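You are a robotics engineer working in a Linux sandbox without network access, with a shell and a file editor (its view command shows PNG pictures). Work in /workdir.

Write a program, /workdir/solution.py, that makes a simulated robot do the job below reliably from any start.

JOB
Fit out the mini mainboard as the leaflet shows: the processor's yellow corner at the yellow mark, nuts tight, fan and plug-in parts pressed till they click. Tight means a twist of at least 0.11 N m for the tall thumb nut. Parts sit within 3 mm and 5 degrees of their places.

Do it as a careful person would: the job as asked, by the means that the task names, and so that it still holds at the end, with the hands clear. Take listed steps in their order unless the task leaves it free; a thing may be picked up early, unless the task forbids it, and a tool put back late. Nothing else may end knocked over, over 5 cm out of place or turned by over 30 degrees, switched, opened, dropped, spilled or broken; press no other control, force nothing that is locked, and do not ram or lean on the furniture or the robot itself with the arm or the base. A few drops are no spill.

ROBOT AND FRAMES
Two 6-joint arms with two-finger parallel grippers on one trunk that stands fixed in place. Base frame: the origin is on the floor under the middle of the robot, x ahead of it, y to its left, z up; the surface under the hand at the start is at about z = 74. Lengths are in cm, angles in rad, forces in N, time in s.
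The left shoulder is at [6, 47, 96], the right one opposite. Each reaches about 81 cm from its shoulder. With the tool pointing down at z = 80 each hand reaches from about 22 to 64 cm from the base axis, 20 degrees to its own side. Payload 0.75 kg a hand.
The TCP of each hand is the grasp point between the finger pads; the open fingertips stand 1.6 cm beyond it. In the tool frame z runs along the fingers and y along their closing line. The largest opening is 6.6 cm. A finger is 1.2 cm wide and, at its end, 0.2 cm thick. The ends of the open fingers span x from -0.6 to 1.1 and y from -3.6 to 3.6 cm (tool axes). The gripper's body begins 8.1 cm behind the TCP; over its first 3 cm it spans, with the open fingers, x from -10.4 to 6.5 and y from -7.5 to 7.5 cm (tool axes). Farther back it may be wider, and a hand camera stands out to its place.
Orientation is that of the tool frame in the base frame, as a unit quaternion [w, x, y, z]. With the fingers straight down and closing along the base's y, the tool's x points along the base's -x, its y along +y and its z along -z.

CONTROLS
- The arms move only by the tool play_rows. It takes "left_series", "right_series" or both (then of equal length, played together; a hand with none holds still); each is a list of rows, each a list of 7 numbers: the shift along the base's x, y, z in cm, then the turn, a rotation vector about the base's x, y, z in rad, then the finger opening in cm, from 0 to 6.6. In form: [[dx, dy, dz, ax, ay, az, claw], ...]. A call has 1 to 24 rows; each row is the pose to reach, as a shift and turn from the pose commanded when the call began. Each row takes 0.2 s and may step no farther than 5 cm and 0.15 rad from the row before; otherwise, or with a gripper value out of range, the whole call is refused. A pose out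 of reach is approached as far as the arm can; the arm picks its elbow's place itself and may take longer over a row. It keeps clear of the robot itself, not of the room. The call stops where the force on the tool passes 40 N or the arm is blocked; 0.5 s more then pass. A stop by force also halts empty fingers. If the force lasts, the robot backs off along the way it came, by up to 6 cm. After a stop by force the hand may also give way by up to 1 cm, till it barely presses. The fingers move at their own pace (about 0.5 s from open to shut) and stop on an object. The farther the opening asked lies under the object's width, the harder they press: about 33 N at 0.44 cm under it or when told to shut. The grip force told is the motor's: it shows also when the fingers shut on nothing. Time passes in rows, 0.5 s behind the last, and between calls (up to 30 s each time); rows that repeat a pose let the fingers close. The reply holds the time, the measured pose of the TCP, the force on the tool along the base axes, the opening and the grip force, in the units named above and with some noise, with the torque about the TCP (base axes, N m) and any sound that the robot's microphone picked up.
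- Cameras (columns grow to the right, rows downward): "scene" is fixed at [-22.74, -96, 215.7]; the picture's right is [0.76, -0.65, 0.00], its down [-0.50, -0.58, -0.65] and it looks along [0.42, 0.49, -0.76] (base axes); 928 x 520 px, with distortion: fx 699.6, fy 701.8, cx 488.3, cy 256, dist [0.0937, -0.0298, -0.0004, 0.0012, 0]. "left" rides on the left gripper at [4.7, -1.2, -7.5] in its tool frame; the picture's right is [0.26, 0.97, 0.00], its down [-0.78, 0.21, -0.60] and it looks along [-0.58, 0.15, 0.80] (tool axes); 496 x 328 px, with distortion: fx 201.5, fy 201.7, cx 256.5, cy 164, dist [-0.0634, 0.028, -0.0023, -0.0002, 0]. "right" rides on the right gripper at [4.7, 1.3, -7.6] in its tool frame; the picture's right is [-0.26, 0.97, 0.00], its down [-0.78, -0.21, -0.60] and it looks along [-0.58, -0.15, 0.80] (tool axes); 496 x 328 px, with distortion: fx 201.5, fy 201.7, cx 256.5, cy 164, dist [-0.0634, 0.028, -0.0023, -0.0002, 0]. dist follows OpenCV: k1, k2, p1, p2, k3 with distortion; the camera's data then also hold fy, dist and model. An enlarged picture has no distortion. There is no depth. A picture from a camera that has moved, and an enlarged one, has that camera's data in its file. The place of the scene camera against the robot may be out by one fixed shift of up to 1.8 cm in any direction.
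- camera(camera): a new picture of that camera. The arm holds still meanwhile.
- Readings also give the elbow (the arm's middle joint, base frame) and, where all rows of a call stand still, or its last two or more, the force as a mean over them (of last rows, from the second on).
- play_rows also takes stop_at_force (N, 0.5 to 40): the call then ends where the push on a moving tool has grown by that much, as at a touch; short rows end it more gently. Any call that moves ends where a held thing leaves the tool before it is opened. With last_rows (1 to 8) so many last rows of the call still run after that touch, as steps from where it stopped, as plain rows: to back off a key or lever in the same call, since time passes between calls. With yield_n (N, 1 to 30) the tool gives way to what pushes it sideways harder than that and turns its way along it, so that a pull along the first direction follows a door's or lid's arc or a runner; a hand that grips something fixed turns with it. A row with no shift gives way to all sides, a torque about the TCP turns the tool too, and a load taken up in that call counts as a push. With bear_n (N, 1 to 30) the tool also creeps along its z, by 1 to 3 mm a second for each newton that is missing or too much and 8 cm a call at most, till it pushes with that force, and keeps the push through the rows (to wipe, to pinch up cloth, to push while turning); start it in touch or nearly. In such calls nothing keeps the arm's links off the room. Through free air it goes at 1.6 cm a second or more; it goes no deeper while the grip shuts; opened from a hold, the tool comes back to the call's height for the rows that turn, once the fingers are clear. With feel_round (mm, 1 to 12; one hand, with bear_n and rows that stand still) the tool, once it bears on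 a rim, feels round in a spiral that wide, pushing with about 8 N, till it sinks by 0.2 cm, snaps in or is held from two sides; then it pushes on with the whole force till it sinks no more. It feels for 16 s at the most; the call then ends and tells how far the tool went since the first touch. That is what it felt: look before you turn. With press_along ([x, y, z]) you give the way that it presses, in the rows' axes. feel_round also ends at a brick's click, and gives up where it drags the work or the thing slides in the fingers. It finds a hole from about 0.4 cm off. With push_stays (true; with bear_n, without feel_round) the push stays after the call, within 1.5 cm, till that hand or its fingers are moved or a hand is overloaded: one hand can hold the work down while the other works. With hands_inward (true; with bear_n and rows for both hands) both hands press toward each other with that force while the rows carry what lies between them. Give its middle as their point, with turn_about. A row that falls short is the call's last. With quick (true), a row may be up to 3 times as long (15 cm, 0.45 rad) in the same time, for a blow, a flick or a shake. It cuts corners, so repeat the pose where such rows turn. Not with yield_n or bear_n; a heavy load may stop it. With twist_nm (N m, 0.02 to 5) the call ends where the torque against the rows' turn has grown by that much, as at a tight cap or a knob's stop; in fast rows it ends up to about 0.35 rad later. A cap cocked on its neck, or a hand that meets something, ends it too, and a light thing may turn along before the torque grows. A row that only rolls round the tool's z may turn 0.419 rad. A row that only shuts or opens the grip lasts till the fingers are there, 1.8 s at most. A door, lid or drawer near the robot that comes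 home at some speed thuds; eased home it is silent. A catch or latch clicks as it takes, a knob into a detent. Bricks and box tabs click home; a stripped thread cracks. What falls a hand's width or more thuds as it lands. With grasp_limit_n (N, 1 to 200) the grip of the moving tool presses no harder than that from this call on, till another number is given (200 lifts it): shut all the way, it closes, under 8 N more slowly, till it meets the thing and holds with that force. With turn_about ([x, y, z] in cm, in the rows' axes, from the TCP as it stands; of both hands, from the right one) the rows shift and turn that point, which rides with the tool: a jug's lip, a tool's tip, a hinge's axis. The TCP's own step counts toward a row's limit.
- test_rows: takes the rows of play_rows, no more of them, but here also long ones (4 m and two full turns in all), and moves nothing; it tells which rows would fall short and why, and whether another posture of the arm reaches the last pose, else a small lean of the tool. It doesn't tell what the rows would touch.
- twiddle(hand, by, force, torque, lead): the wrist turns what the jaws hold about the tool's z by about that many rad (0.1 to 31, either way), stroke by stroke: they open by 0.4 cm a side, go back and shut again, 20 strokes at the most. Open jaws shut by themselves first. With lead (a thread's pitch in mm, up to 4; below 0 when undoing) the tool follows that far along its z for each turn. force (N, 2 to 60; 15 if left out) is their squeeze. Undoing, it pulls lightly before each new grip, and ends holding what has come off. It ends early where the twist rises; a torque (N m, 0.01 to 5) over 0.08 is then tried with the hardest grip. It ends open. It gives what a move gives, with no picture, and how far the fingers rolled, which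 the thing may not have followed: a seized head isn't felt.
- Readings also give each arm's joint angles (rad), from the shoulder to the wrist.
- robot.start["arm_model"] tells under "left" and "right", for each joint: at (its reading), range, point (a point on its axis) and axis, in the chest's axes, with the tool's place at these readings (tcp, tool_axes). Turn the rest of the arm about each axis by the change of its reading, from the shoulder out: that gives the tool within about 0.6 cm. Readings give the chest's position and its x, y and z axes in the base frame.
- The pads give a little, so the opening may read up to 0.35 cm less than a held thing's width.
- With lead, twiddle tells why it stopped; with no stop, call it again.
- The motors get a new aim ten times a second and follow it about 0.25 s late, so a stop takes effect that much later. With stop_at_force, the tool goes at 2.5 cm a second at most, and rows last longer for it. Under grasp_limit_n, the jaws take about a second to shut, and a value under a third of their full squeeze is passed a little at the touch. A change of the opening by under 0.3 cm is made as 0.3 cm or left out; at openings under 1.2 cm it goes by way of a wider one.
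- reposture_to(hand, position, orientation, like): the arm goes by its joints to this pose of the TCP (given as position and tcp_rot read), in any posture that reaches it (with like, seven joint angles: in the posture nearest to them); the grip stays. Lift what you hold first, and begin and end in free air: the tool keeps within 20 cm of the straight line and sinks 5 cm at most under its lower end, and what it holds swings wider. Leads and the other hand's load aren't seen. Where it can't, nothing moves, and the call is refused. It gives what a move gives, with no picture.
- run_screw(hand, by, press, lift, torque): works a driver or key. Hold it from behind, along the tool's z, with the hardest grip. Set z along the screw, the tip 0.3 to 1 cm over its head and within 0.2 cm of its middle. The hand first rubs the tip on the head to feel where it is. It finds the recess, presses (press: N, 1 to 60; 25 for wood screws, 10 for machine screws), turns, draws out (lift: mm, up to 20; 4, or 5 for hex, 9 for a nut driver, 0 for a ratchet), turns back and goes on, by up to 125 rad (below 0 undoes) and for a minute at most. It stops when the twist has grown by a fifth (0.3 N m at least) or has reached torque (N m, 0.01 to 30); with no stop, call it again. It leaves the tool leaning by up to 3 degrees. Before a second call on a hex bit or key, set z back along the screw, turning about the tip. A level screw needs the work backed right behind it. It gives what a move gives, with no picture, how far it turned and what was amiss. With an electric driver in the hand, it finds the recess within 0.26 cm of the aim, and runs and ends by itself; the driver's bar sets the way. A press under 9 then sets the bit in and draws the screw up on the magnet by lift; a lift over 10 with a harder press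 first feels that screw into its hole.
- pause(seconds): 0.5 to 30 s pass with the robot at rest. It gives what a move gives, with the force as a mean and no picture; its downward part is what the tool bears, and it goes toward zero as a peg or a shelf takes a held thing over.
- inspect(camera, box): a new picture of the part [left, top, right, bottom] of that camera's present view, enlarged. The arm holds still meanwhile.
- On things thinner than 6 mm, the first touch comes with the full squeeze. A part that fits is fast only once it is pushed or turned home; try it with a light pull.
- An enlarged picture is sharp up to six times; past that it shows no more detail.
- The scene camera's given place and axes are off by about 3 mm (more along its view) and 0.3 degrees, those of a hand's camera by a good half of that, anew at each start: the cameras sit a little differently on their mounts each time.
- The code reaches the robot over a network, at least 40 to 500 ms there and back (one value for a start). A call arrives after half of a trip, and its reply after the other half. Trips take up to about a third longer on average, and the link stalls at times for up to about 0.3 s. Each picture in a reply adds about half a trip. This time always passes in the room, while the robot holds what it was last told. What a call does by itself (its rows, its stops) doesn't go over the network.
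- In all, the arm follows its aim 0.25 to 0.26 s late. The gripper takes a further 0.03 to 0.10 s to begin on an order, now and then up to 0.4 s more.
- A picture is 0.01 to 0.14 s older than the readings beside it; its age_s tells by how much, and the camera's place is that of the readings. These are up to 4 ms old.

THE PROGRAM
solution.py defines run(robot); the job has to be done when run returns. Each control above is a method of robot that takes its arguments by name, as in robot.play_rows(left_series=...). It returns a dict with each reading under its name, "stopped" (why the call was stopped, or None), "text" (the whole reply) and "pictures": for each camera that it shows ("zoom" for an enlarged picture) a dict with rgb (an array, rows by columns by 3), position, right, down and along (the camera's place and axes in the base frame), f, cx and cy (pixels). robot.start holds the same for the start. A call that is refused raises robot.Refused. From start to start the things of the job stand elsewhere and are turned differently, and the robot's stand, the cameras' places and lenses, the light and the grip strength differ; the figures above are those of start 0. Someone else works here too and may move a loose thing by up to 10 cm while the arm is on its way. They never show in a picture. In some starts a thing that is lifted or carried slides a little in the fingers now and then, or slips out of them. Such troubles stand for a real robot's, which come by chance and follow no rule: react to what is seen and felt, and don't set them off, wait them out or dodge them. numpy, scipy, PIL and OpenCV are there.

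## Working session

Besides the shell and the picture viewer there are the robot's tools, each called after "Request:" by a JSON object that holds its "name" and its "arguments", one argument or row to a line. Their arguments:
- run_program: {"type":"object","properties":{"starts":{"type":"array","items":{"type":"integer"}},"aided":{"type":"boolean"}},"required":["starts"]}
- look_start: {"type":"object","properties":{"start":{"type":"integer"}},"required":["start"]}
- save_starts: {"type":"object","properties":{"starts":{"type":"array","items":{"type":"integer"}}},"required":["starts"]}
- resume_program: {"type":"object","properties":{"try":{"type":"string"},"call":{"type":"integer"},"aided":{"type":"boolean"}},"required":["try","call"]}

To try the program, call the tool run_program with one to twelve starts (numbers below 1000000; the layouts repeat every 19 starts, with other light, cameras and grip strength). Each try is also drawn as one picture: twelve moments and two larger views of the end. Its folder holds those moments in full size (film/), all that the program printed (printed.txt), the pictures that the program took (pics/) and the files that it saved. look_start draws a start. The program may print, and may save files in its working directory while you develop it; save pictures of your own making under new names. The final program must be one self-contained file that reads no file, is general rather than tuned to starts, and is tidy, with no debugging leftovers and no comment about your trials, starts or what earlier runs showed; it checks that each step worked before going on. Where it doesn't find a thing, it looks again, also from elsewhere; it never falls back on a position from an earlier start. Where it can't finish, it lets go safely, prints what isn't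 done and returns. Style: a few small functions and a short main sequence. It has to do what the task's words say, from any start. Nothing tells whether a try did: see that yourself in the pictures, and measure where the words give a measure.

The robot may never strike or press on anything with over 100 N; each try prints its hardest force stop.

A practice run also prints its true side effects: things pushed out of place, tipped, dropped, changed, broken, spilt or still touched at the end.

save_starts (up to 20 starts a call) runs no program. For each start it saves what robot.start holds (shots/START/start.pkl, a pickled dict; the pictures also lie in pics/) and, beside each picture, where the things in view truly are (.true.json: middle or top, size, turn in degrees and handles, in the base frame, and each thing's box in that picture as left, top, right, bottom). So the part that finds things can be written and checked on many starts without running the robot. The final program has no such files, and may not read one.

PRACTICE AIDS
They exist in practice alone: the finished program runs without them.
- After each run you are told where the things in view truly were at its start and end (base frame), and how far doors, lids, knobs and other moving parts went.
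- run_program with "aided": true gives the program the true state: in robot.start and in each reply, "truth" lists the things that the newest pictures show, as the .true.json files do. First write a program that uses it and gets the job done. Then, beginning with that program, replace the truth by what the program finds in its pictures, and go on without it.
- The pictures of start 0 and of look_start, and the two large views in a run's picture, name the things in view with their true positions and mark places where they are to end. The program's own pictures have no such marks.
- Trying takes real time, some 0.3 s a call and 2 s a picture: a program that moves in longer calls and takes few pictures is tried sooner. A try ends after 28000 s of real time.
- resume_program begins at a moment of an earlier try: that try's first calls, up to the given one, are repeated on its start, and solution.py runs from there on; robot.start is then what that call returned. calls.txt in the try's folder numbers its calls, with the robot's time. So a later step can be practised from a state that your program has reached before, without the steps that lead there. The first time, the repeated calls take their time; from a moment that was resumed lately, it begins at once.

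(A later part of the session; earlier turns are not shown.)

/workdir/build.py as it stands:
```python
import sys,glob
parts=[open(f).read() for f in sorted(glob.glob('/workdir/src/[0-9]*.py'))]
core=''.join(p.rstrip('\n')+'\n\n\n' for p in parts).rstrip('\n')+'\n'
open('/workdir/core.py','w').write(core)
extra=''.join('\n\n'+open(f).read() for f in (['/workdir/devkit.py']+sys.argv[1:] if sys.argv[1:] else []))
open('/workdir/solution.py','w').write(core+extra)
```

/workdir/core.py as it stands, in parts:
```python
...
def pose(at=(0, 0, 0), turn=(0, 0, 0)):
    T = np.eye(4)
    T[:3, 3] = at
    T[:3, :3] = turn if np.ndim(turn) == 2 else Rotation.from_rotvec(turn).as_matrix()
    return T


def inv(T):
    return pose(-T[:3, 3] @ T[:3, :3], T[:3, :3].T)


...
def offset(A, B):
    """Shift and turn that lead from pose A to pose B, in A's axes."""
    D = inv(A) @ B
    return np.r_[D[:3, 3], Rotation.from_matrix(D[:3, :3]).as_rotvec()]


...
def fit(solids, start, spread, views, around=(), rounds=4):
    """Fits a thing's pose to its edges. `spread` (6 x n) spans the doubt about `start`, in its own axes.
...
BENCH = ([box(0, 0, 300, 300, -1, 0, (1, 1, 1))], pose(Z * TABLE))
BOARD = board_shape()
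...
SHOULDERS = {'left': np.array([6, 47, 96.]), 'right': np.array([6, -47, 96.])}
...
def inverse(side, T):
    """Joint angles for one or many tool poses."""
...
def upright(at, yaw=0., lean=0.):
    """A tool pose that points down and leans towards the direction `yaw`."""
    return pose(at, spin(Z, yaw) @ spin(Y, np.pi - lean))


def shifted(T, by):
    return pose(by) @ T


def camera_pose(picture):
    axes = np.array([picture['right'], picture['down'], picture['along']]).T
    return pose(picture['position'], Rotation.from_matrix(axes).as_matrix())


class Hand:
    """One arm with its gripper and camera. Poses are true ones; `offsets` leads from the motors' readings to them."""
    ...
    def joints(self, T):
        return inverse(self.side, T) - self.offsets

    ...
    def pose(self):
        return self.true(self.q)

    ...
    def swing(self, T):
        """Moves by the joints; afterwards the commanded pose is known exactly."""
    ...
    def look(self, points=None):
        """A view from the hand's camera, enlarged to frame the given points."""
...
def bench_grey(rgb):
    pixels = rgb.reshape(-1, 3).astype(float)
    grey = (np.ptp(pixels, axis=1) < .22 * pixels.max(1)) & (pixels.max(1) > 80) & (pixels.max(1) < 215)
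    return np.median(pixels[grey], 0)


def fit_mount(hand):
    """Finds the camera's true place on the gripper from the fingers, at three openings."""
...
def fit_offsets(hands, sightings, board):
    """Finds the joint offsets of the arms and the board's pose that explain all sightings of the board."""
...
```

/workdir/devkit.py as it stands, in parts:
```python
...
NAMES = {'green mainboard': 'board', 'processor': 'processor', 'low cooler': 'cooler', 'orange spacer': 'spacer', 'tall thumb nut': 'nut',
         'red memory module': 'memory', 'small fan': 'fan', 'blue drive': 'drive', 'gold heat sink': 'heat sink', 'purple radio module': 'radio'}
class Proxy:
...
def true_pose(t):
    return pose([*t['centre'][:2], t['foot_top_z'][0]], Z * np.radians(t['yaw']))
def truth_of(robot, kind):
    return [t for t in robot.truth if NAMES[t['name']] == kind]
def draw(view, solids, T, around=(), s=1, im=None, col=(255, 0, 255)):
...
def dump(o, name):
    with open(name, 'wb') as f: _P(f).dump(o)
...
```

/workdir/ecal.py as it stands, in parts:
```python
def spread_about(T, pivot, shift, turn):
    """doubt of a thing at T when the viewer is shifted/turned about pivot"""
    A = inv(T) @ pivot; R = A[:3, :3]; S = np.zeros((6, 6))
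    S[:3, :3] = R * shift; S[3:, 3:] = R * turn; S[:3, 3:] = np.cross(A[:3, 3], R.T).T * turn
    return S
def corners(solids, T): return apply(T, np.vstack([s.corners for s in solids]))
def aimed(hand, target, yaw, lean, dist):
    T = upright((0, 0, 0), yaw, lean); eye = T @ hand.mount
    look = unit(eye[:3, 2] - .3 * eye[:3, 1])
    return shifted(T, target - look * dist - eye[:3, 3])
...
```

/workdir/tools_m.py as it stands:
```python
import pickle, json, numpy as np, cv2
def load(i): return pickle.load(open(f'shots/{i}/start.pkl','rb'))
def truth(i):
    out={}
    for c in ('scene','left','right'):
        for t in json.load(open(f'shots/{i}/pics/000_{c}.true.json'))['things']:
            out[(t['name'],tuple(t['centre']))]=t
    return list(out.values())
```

```bash
cd /workdir
cat > t13.py <<'EOF'
from tools_m import *
import collections
acc=collections.defaultdict(list)
for i in range(19):
    for t in truth(i): acc[t['name']].append((*t['centre'],t['yaw'],i))
for k,v in acc.items():
    v=np.array(v); d=np.minimum(np.hypot(v[:,0]-6,v[:,1]-47),np.hypot(v[:,0]-6,v[:,1]+47))
    print(k,len(v),'x',v[:,0].min(),v[:,0].max(),'y',v[:,1].min(),v[:,1].max(),'z',sorted(set(v[:,2].tolist())),'d',np.sort(d)[::-1][:6].round())
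print([ (i,t['centre'],t['yaw']) for i in range(19) for t in truth(i) if 'mainboard' in t['name']])
print([t for i in range(19) for t in truth(i) if 'rest' in t['name'] or 'rack' in t['name'] or 'stand' in t['name']][:4])
EOF
python3 t13.py
python3 - <<'EOF'
import cv2,numpy as np
ims=[cv2.imread(f'/workdir/shots/{i}/pics/000_scene.png') for i in (1,7,8,4,12,14)]
cv2.imwrite('/workdir/tmp/a.png',np.vstack([np.hstack(ims[i:i+2]) for i in (0,2,4)]))
EOF
```

```text
green mainboard 19 x 34.7 53.4 y -11.4 7.2 z [76.0] d [66. 62. 62. 61. 60. 60.]
processor 19 x 28.3 43.0 y 3.4 28.4 z [75.7] d [56. 49. 49. 48. 46. 46.]
low cooler 19 x 39.0 60.7 y 7.1 39.2 z [75.5] d [61. 55. 55. 53. 53. 52.]
orange spacer 72 x 24.1 66.5 y -0.9 45.7 z [74.6] d [62. 61. 60. 60. 59. 57.]
tall thumb nut 76 x 40.1 70.3 y -46.1 -1.6 z [74.9, 75.0, 75.2, 75.3, 75.7, 75.8, 76.4] d [69. 68. 67. 66. 65. 65.]
red memory module 38 x 32.8 50.3 y -32.1 -5.9 z [76.2] d [58. 55. 55. 53. 52. 51.]
small fan 19 x 27.2 61.4 y 12.5 49.7 z [74.6] d [58. 55. 52. 50. 48. 47.]
blue drive 19 x 26.0 71.9 y -45.5 -19.5 z [74.6] d [67. 67. 64. 62. 61. 47.]
gold heat sink 19 x 28.1 65.3 y -49.8 19.8 z [74.8] d [62. 60. 52. 51. 49. 48.]
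purple radio module 4 x 34.5 64.2 y -40.3 -23.9 z [74.7] d [59. 37. 37. 33.]
[(0, [45.4, -2.4, 76.0], -87.0), (1, [42.7, 7.2, 76.0], 1.0), (2, [52.6, 6.0, 76.0], -93.0), (3, [37.5, -0.7, 76.0], -84.0), (4, [40.8, 2.9, 76.0], -92.0), (5, [48.6, -1.4, 76.0], -90.0), (6, [42.4, 6.0, 76.0], -94.0), (7, [34.7, 5.3, 76.0], 0.0), (8, [46.0, 1.0, 76.0], -90.0), (9, [47.7, 3.3, 76.0], -91.0), (10, [35.3, -11.1, 76.0], -94.0), (11, [43.3, -4.1, 76.0], -88.0), (12, [44.7, -11.4, 76.0], -89.0), (13, [40.8, 6.1, 76.0], -91.0), (14, [43.0, 0.4, 76.0], -94.0), (15, [53.4, 0.7, 76.0], -89.0), (16, [42.2, -7.0, 76.0], -90.0), (17, [42.0, 7.2, 76.0], -92.0), (18, [47.0, -3.1, 76.0], -81.0)]
[]
```

View /workdir/tmp/a.png

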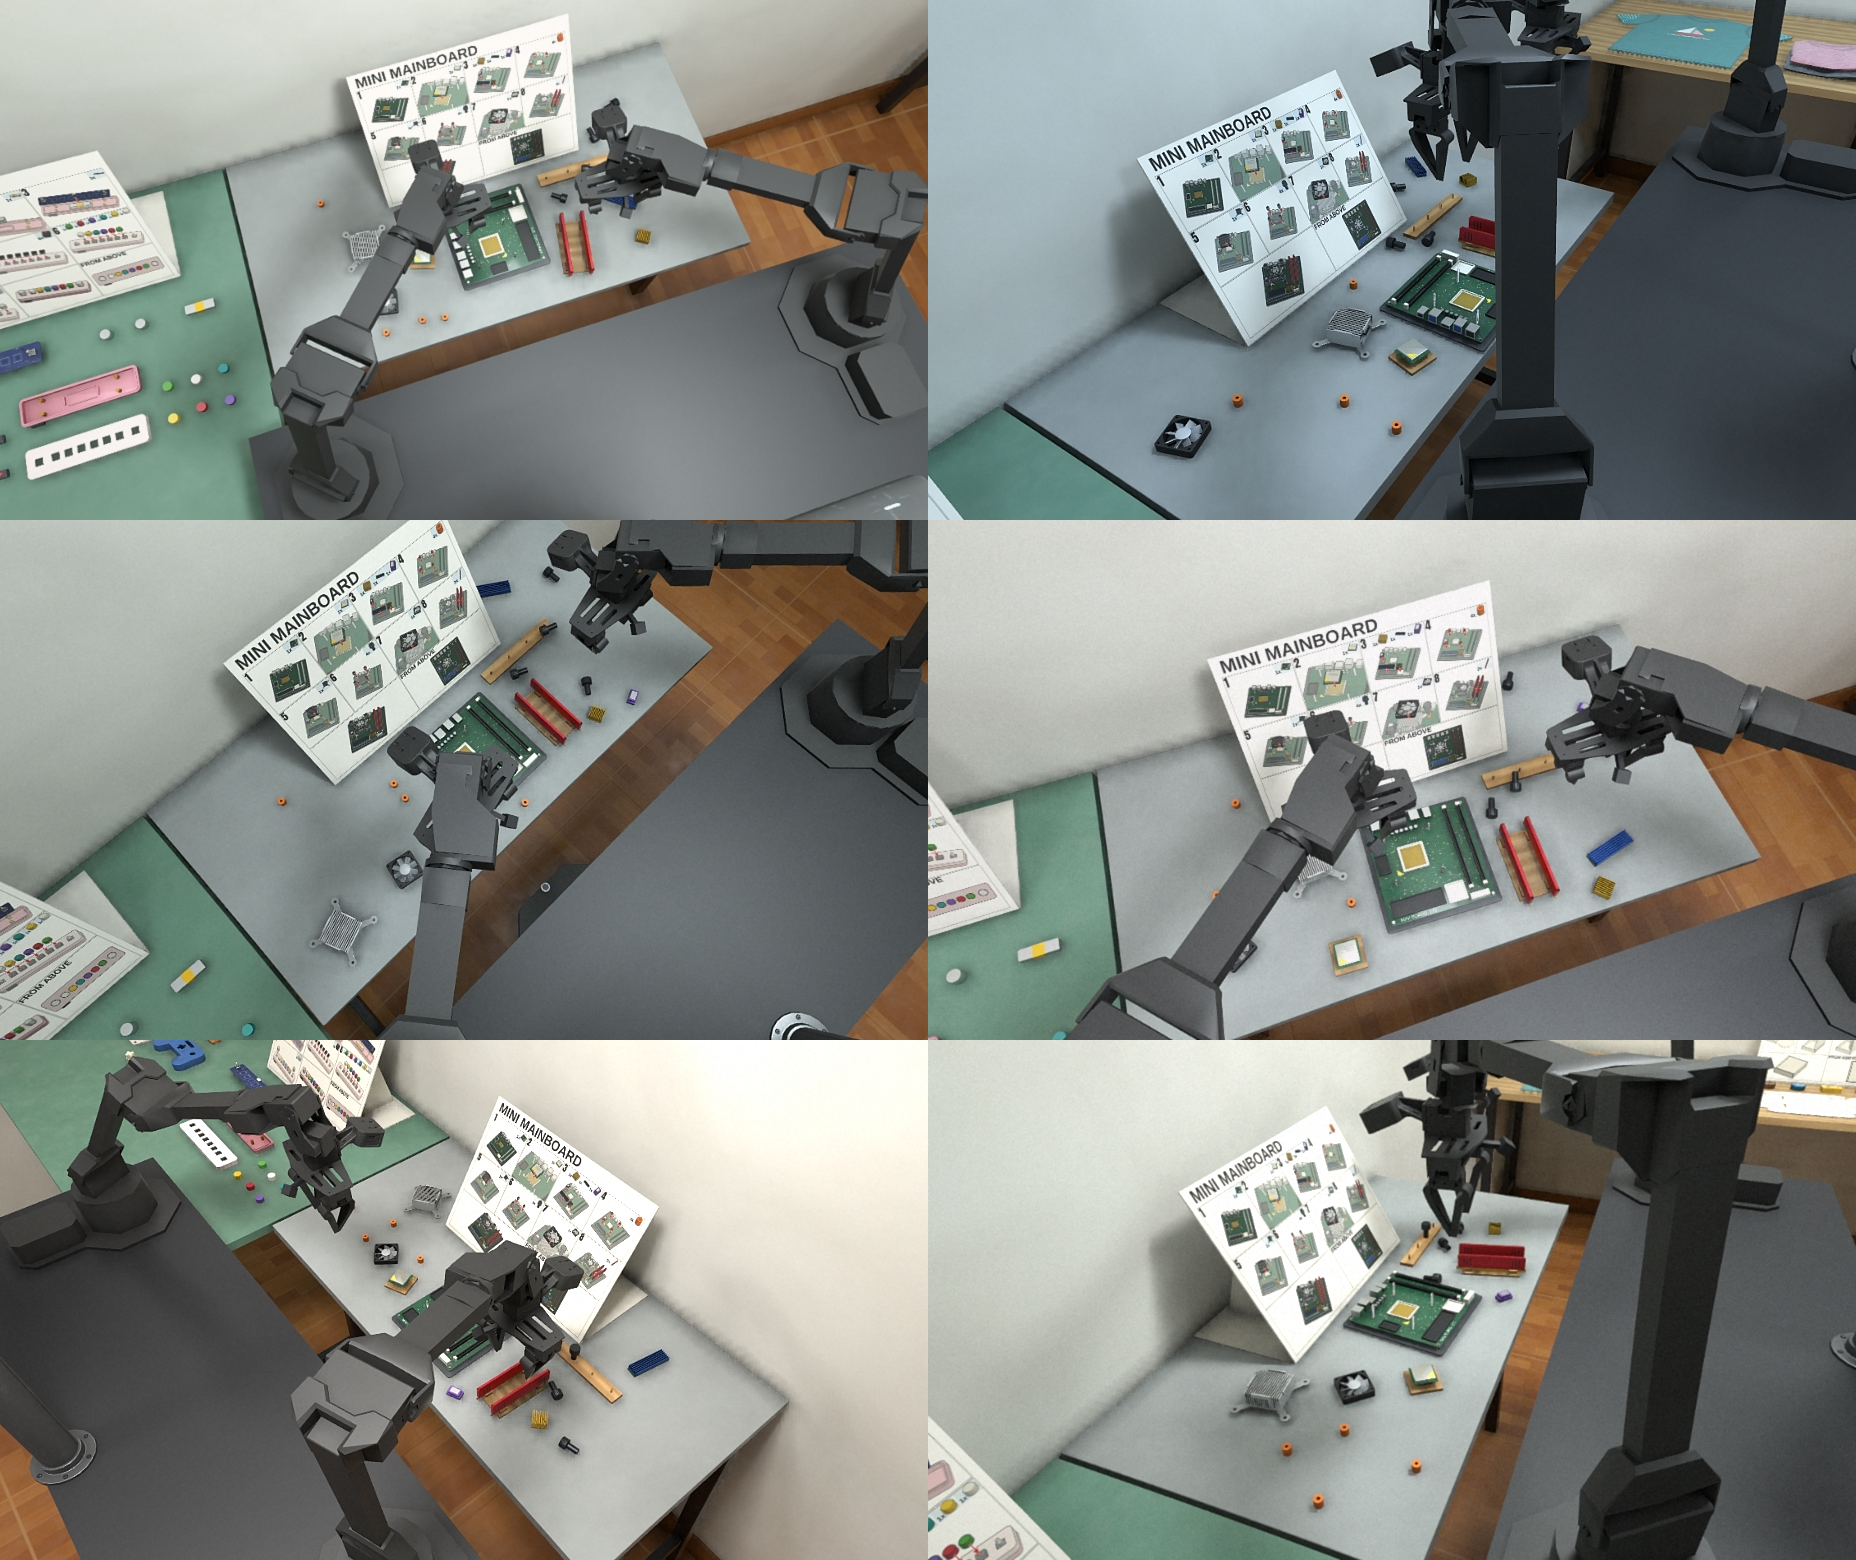

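```bash
cd /workdir && cat > e22.py <<'EOF'
def tile(h, box):
    picture = h.robot.inspect(camera=h.side, box=box)['pictures']['zoom']
    q = inverse(h.side, camera_pose(picture) @ inv(h.given_mount))
    return dict(side=h.side, q=q, width=h.width, picture={k: picture[k] for k in ('rgb', 'f', 'cx', 'cy')})
def run(robot):
    robot = Proxy(robot); shots = []; truth = {}
    def gather():
        for t in robot.truth: truth[t['name'], tuple(t['centre'])] = t
    gather()
    hands = [Hand(robot, s) for s in ('left', 'right')]
    for h, s in zip(hands, (1, -1)): h.swing(upright([30, 30 * s, 108], -.26 * s, -.1))
    for h, s in zip(hands, (1, -1)):
        for x, lean in ((30, -.1), (36, .2), (40, .5)):
            if x > 30: h.swing(upright([x, 30 * s, 108], 0, lean) @ pose(turn=Z * .26 * s))
            for b in ([0, 0, 496, 328], [0, 0, 198, 131], [149, 0, 347, 131], [298, 0, 496, 131]): shots.append(tile(h, b)); gather()
        h.swing(upright([30, 30 * s, 108], 0, -.1))
    board = true_pose([t for t in truth.values() if 'mainboard' in t['name']][0]); sightings = []
    for h, s in zip(hands, (1, -1)):
        h.white = bench_grey(shots[0 if s > 0 else 12]['picture']['rgb']); sh = fit_mount(h); print(h.side, 'fingers', round(sh, 2), offset(h.given_mount, h.mount)[:3], end=' ')
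        az = np.arctan2(*(board[:3, 3] - SHOULDERS[h.side])[1::-1])
        for dyaw, lean, dist in ((0, .2, 27), (.7, .1, 24), (-.7, .1, 24), (-.5, .3, 20), (.4, .3, 20), (0, 0, 19), (1.3, -.1, 21), (-1.3, -.1, 21)):
            T = aimed(h, board[:3, 3] + Z, az + dyaw, lean, dist)
            T[2, 3] = max(T[2, 3], 84)
            while h.joints(T)[1] > 1.05: T = shifted(T, [-np.cos(az), -np.sin(az), 0])
            h.swing(T); v = h.look(corners(BOARD[:1], board))
            n = len([s for s in sightings if s[0] is h])
            B, sh = fit(BOARD, board, spread_about(board, h.pose, *((.9, .05), (.4, .02))[n > 1]), [v], [(BENCH[0], board)], rounds=6)
            if sh > .5: sightings.append((h, v.q, inv(h.pose) @ B))
            board, res = fit_offsets(hands, sightings, board); print(round(sh, 2), end=' ')
            shots.append(dict(side=h.side, q=v.q, width=h.width, cal=1, picture=dict(rgb=np.rint(v.rgb * h.white).astype('uint8'), f=v.f, cx=v.centre[0] + .5, cy=v.centre[1] + .5)))
        h.swing(upright([30, 30 * s, 108], 0, -.1))
    print('\nboard', board[:3, 3], np.sqrt((res ** 2).mean(0)) * [.6, .6, .6, 4, 4, 4])
    dump((hands, board, shots, list(truth.values())), 'survey.pkl')
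EOF
sed -i "s/'purple radio module': 'radio'}/'purple radio module': 'radio', 'memory rest': 'memory rack'}/; s/NAMES\[t\['name'\]\] == kind/NAMES.get(t['name']) == kind/" devkit.py
python3 build.py ecal.py e22.py
```

```text
(no output)
```

Request:
{"name": "run_program", "arguments": {
  "starts": [19,20,21,22],
  "aided": true
}}

```text
start 19: the program ran to its end; ended at 79 s after 78 calls; force stops 0; side effects: none; picture: runs/044_start19/film.png
truly, at the start (base frame, cm): green mainboard middle [45.4, -2.4, 76.0], turned -87.0 degrees; processor middle [36.8, 12.5, 75.7], turned -75.0 degrees; low cooler middle [48.9, 21.4, 75.5], turned 1.0 degrees; orange spacer middle [52.4, 13.3, 74.6], turned 4.0 degrees; orange spacer middle [44.5, 14.1, 74.6], turned 160.0 degrees; orange spacer middle [50.1, 31.3, 74.6], turned -96.0 degrees; orange spacer middle [52.1, 34.7, 74.6], turned -126.0 degrees; tall thumb nut middle [58.9, -12.7, 75.0], turned -123.0 degrees; tall thumb nut middle [50.6, -18.7, 75.0], turned -22.0 degrees; tall thumb nut middle [54.3, -30.1, 75.3], turned -173.0 degrees; tall thumb nut middle [70.3, -39.2, 75.0], turned 154.0 degrees; red memory module middle [40.1, -20.2, 76.2], turned -93.0 degrees; red memory module middle [39.9, -24.4, 76.2], turned -93.0 degrees; small fan middle [36.4, 24.2, 74.6], turned -43.0 degrees; blue drive middle [39.4, -34.9, 74.6], turned -149.0 degrees; gold heat sink middle [50.4, -34.9, 74.8], turned -109.0 degrees
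truly, at the end (base frame, cm): green mainboard middle [45.4, -2.4, 76.0], turned -87.0 degrees; processor middle [36.8, 12.5, 75.7], turned -75.0 degrees; low cooler middle [48.9, 21.4, 75.5], turned 1.0 degrees; orange spacer middle [52.4, 13.3, 74.6], turned 4.0 degrees; orange spacer middle [44.5, 14.1, 74.6], turned 160.0 degrees; orange spacer middle [50.1, 31.3, 74.6], turned -96.0 degrees; orange spacer middle [52.1, 34.7, 74.6], turned -126.0 degrees; tall thumb nut middle [58.9, -12.7, 75.0], turned -123.0 degrees; tall thumb nut middle [50.6, -18.7, 75.0], turned -22.0 degrees; tall thumb nut middle [54.3, -30.1, 75.3], turned -173.0 degrees; tall thumb nut middle [70.3, -39.2, 75.0], turned 154.0 degrees; red memory module middle [40.1, -20.2, 76.2], turned -93.0 degrees; red memory module middle [39.9, -24.4, 76.2], turned -93.0 degrees; small fan middle [36.4, 24.2, 74.6], turned -43.0 degrees; blue drive middle [39.4, -34.9, 74.6], turned -149.0 degrees; gold heat sink middle [50.4, -34.9, 74.8], turned -109.0 degrees
left fingers 0.99 [-0.08  0.08  0.07] 0.89 0.88 0.86 0.85 0.88 0.92 0.89 0.89 right fingers 0.86 [-0.01 -0.07  0.44] 0.93 0.89 0.91 0.89 0.82 0.9 0.86 0.92 
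board [44.93 -2.36 74.  ] [0.36 0.34 0.25 2.04 1.71 1.08]

start 20: the program ran to its end; ended at 77 s after 78 calls; force stops 0; side effects: none; picture: runs/044_start20/film.png
truly, at the start (base frame, cm): green mainboard middle [42.7, 7.2, 76.0], turned 1.0 degrees; processor middle [42.9, 22.3, 75.7], turned -107.0 degrees; low cooler middle [48.1, 32.6, 75.5], turned 84.0 degrees; orange spacer middle [30.2, 26.0, 74.6], turned 93.0 degrees; orange spacer middle [60.4, 39.0, 74.6], turned -14.0 degrees; orange spacer middle [30.0, 33.5, 74.6], turned -79.0 degrees; orange spacer middle [29.4, 21.7, 74.6], turned 93.0 degrees; tall thumb nut middle [46.4, -8.4, 75.0], turned 53.0 degrees; tall thumb nut middle [50.0, -16.4, 75.8], turned -71.0 degrees; tall thumb nut middle [57.6, -20.0, 75.0], turned 8.0 degrees; tall thumb nut middle [62.9, -26.3, 75.0], turned 103.0 degrees; red memory module middle [35.7, -5.9, 76.2], turned -101.0 degrees; red memory module middle [34.9, -10.0, 76.2], turned -101.0 degrees; small fan middle [36.1, 32.1, 74.6], turned -101.0 degrees; blue drive middle [42.3, -20.2, 74.6], turned -128.0 degrees; gold heat sink middle [32.9, -21.8, 74.8], turned -123.0 degrees
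truly, at the end (base frame, cm): green mainboard middle [42.7, 7.2, 76.0], turned 1.0 degrees; processor middle [42.9, 22.3, 75.7], turned -107.0 degrees; low cooler middle [48.1, 32.6, 75.5], turned 84.0 degrees; orange spacer middle [30.2, 26.0, 74.6], turned 93.0 degrees; orange spacer middle [60.4, 39.0, 74.6], turned -14.0 degrees; orange spacer middle [30.0, 33.5, 74.6], turned -79.0 degrees; orange spacer middle [29.4, 21.7, 74.6], turned 93.0 degrees; tall thumb nut middle [46.4, -8.4, 75.0], turned 53.0 degrees; tall thumb nut middle [50.0, -16.4, 75.8], turned -71.0 degrees; tall thumb nut middle [57.6, -20.0, 75.0], turned 8.0 degrees; tall thumb nut middle [62.9, -26.3, 75.0], turned 103.0 degrees; red memory module middle [35.7, -5.9, 76.2], turned -101.0 degrees; red memory module middle [34.9, -10.0, 76.2], turned -101.0 degrees; small fan middle [36.1, 32.1, 74.6], turned -101.0 degrees; blue drive middle [42.3, -20.2, 74.6], turned -128.0 degrees; gold heat sink middle [32.9, -21.8, 74.8], turned -123.0 degrees
left fingers 0.97 [-0.22  0.1  -0.28] 0.91 0.9 0.89 0.89 0.86 0.93 0.95 0.86 right fingers 0.86 [0.08 0.08 0.14] 0.87 0.91 0.87 0.86 0.88 0.87 0.94 0.92 
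board [43.02  6.76 74.  ] [0.44 0.41 0.19 1.68 1.32 0.58]

start 21: the program ran to its end; ended at 87 s after 78 calls; force stops 0; side effects: none; picture: runs/044_start21/film.png
truly, at the start (base frame, cm): green mainboard middle [52.6, 6.0, 76.0], turned -93.0 degrees; processor middle [43.0, 26.4, 75.7], turned -65.0 degrees; low cooler middle [53.2, 22.2, 75.5], turned -86.0 degrees; orange spacer middle [44.6, 32.3, 74.6], turned 66.0 degrees; orange spacer middle [66.5, 36.1, 74.6], turned 152.0 degrees; orange spacer middle [42.9, 41.9, 74.6], turned 2.0 degrees; orange spacer middle [40.1, 5.7, 74.6], turned -154.0 degrees; tall thumb nut middle [59.2, -7.9, 75.3], turned 165.0 degrees; tall thumb nut middle [61.2, -12.1, 76.4], turned -90.0 degrees; tall thumb nut middle [55.4, -16.9, 75.0], turned 53.0 degrees; tall thumb nut middle [56.9, -32.7, 75.0], turned 44.0 degrees; red memory module middle [47.7, -6.9, 76.2], turned -90.0 degrees; red memory module middle [47.7, -11.1, 76.2], turned -90.0 degrees; small fan middle [52.0, 34.0, 74.6], turned 107.0 degrees; blue drive middle [46.3, -23.6, 74.6], turned -2.0 degrees; gold heat sink middle [43.8, 19.8, 74.8], turned 152.0 degrees
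truly, at the end (base frame, cm): green mainboard middle [52.6, 6.0, 76.0], turned -93.0 degrees; processor middle [43.0, 26.4, 75.7], turned -65.0 degrees; low cooler middle [53.2, 22.2, 75.5], turned -86.0 degrees; orange spacer middle [44.6, 32.3, 74.6], turned 66.0 degrees; orange spacer middle [66.5, 36.1, 74.6], turned 152.0 degrees; orange spacer middle [42.9, 41.9, 74.6], turned 2.0 degrees; orange spacer middle [40.1, 5.7, 74.6], turned -154.0 degrees; tall thumb nut middle [59.2, -7.9, 75.3], turned 165.0 degrees; tall thumb nut middle [61.2, -12.1, 76.4], turned -90.0 degrees; tall thumb nut middle [55.4, -16.9, 75.0], turned 53.0 degrees; tall thumb nut middle [56.9, -32.7, 75.0], turned 44.0 degrees; red memory module middle [47.7, -6.9, 76.2], turned -90.0 degrees; red memory module middle [47.7, -11.1, 76.2], turned -90.0 degrees; small fan middle [52.0, 34.0, 74.6], turned 107.0 degrees; blue drive middle [46.3, -23.6, 74.6], turned -2.0 degrees; gold heat sink middle [43.8, 19.8, 74.8], turned 152.0 degrees
left fingers 0.99 [-0.15 -0.11 -0.17] 0.92 0.92 0.91 0.87 0.92 0.94 0.88 0.89 right fingers 0.92 [ 0.01  0.   -0.  ] 0.92 0.83 0.83 0.85 0.85 0.87 0.86 0.97 
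board [52.74  6.2  74.  ] [0.45 0.37 0.24 1.03 1.03 0.74]

start 22: the program ran to its end; ended at 67 s after 78 calls; force stops 0; side effects: none; picture: runs/044_start22/film.png
truly, at the start (base frame, cm): green mainboard middle [37.5, -0.7, 76.0], turned -84.0 degrees; processor middle [31.1, 18.0, 75.7], turned -71.0 degrees; low cooler middle [41.1, 16.9, 75.5], turned -9.0 degrees; orange spacer middle [24.9, 1.3, 74.6], turned -104.0 degrees; orange spacer middle [24.1, 10.8, 74.6], turned -150.0 degrees; orange spacer middle [31.9, 24.6, 74.6], turned -136.0 degrees; orange spacer middle [29.9, 28.7, 74.6], turned -167.0 degrees; tall thumb nut middle [43.4, -16.9, 75.0], turned -93.0 degrees; tall thumb nut middle [46.2, -22.1, 76.4], turned -90.0 degrees; tall thumb nut middle [52.0, -28.8, 75.0], turned 164.0 degrees; tall thumb nut middle [57.8, -34.0, 75.0], turned 10.0 degrees; red memory module middle [32.8, -16.2, 76.2], turned -86.0 degrees; red memory module middle [33.0, -20.3, 76.2], turned -86.0 degrees; small fan middle [41.8, 27.0, 74.6], turned -61.0 degrees; blue drive middle [28.2, -37.5, 74.6], turned -7.0 degrees; gold heat sink middle [53.8, -38.9, 74.8], turned -92.0 degrees
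truly, at the end (base frame, cm): green mainboard middle [37.5, -0.7, 76.0], turned -84.0 degrees; processor middle [31.1, 18.0, 75.7], turned -71.0 degrees; low cooler middle [41.1, 16.9, 75.5], turned -9.0 degrees; orange spacer middle [24.9, 1.3, 74.6], turned -104.0 degrees; orange spacer middle [24.1, 10.8, 74.6], turned -150.0 degrees; orange spacer middle [31.9, 24.6, 74.6], turned -136.0 degrees; orange spacer middle [29.9, 28.7, 74.6], turned -167.0 degrees; tall thumb nut middle [43.4, -16.9, 75.0], turned -93.0 degrees; tall thumb nut middle [46.2, -22.1, 76.4], turned -90.0 degrees; tall thumb nut middle [52.0, -28.8, 75.0], turned 164.0 degrees; tall thumb nut middle [57.8, -34.0, 75.0], turned 10.0 degrees; red memory module middle [32.8, -16.2, 76.2], turned -86.0 degrees; red memory module middle [33.0, -20.3, 76.2], turned -86.0 degrees; small fan middle [41.8, 27.0, 74.6], turned -61.0 degrees; blue drive middle [28.2, -37.5, 74.6], turned -7.0 degrees; gold heat sink middle [53.8, -38.9, 74.8], turned -92.0 degrees
left fingers 0.97 [ 0.21 -0.28  0.35] 0.9 0.91 0.84 0.87 0.89 0.9 0.89 0.93 right fingers 0.94 [ 0.05 -0.01 -0.02] 0.92 0.9 0.89 0.9 0.85 0.88 0.89 0.92 
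board [38.   -0.68 74.  ] [0.43 0.4  0.2  3.   1.82 0.93]
```

```bash
cd /workdir; ls -d runs/* | tail -4
```

```text
runs/044_start19
runs/044_start20
runs/044_start21
runs/044_start22
```

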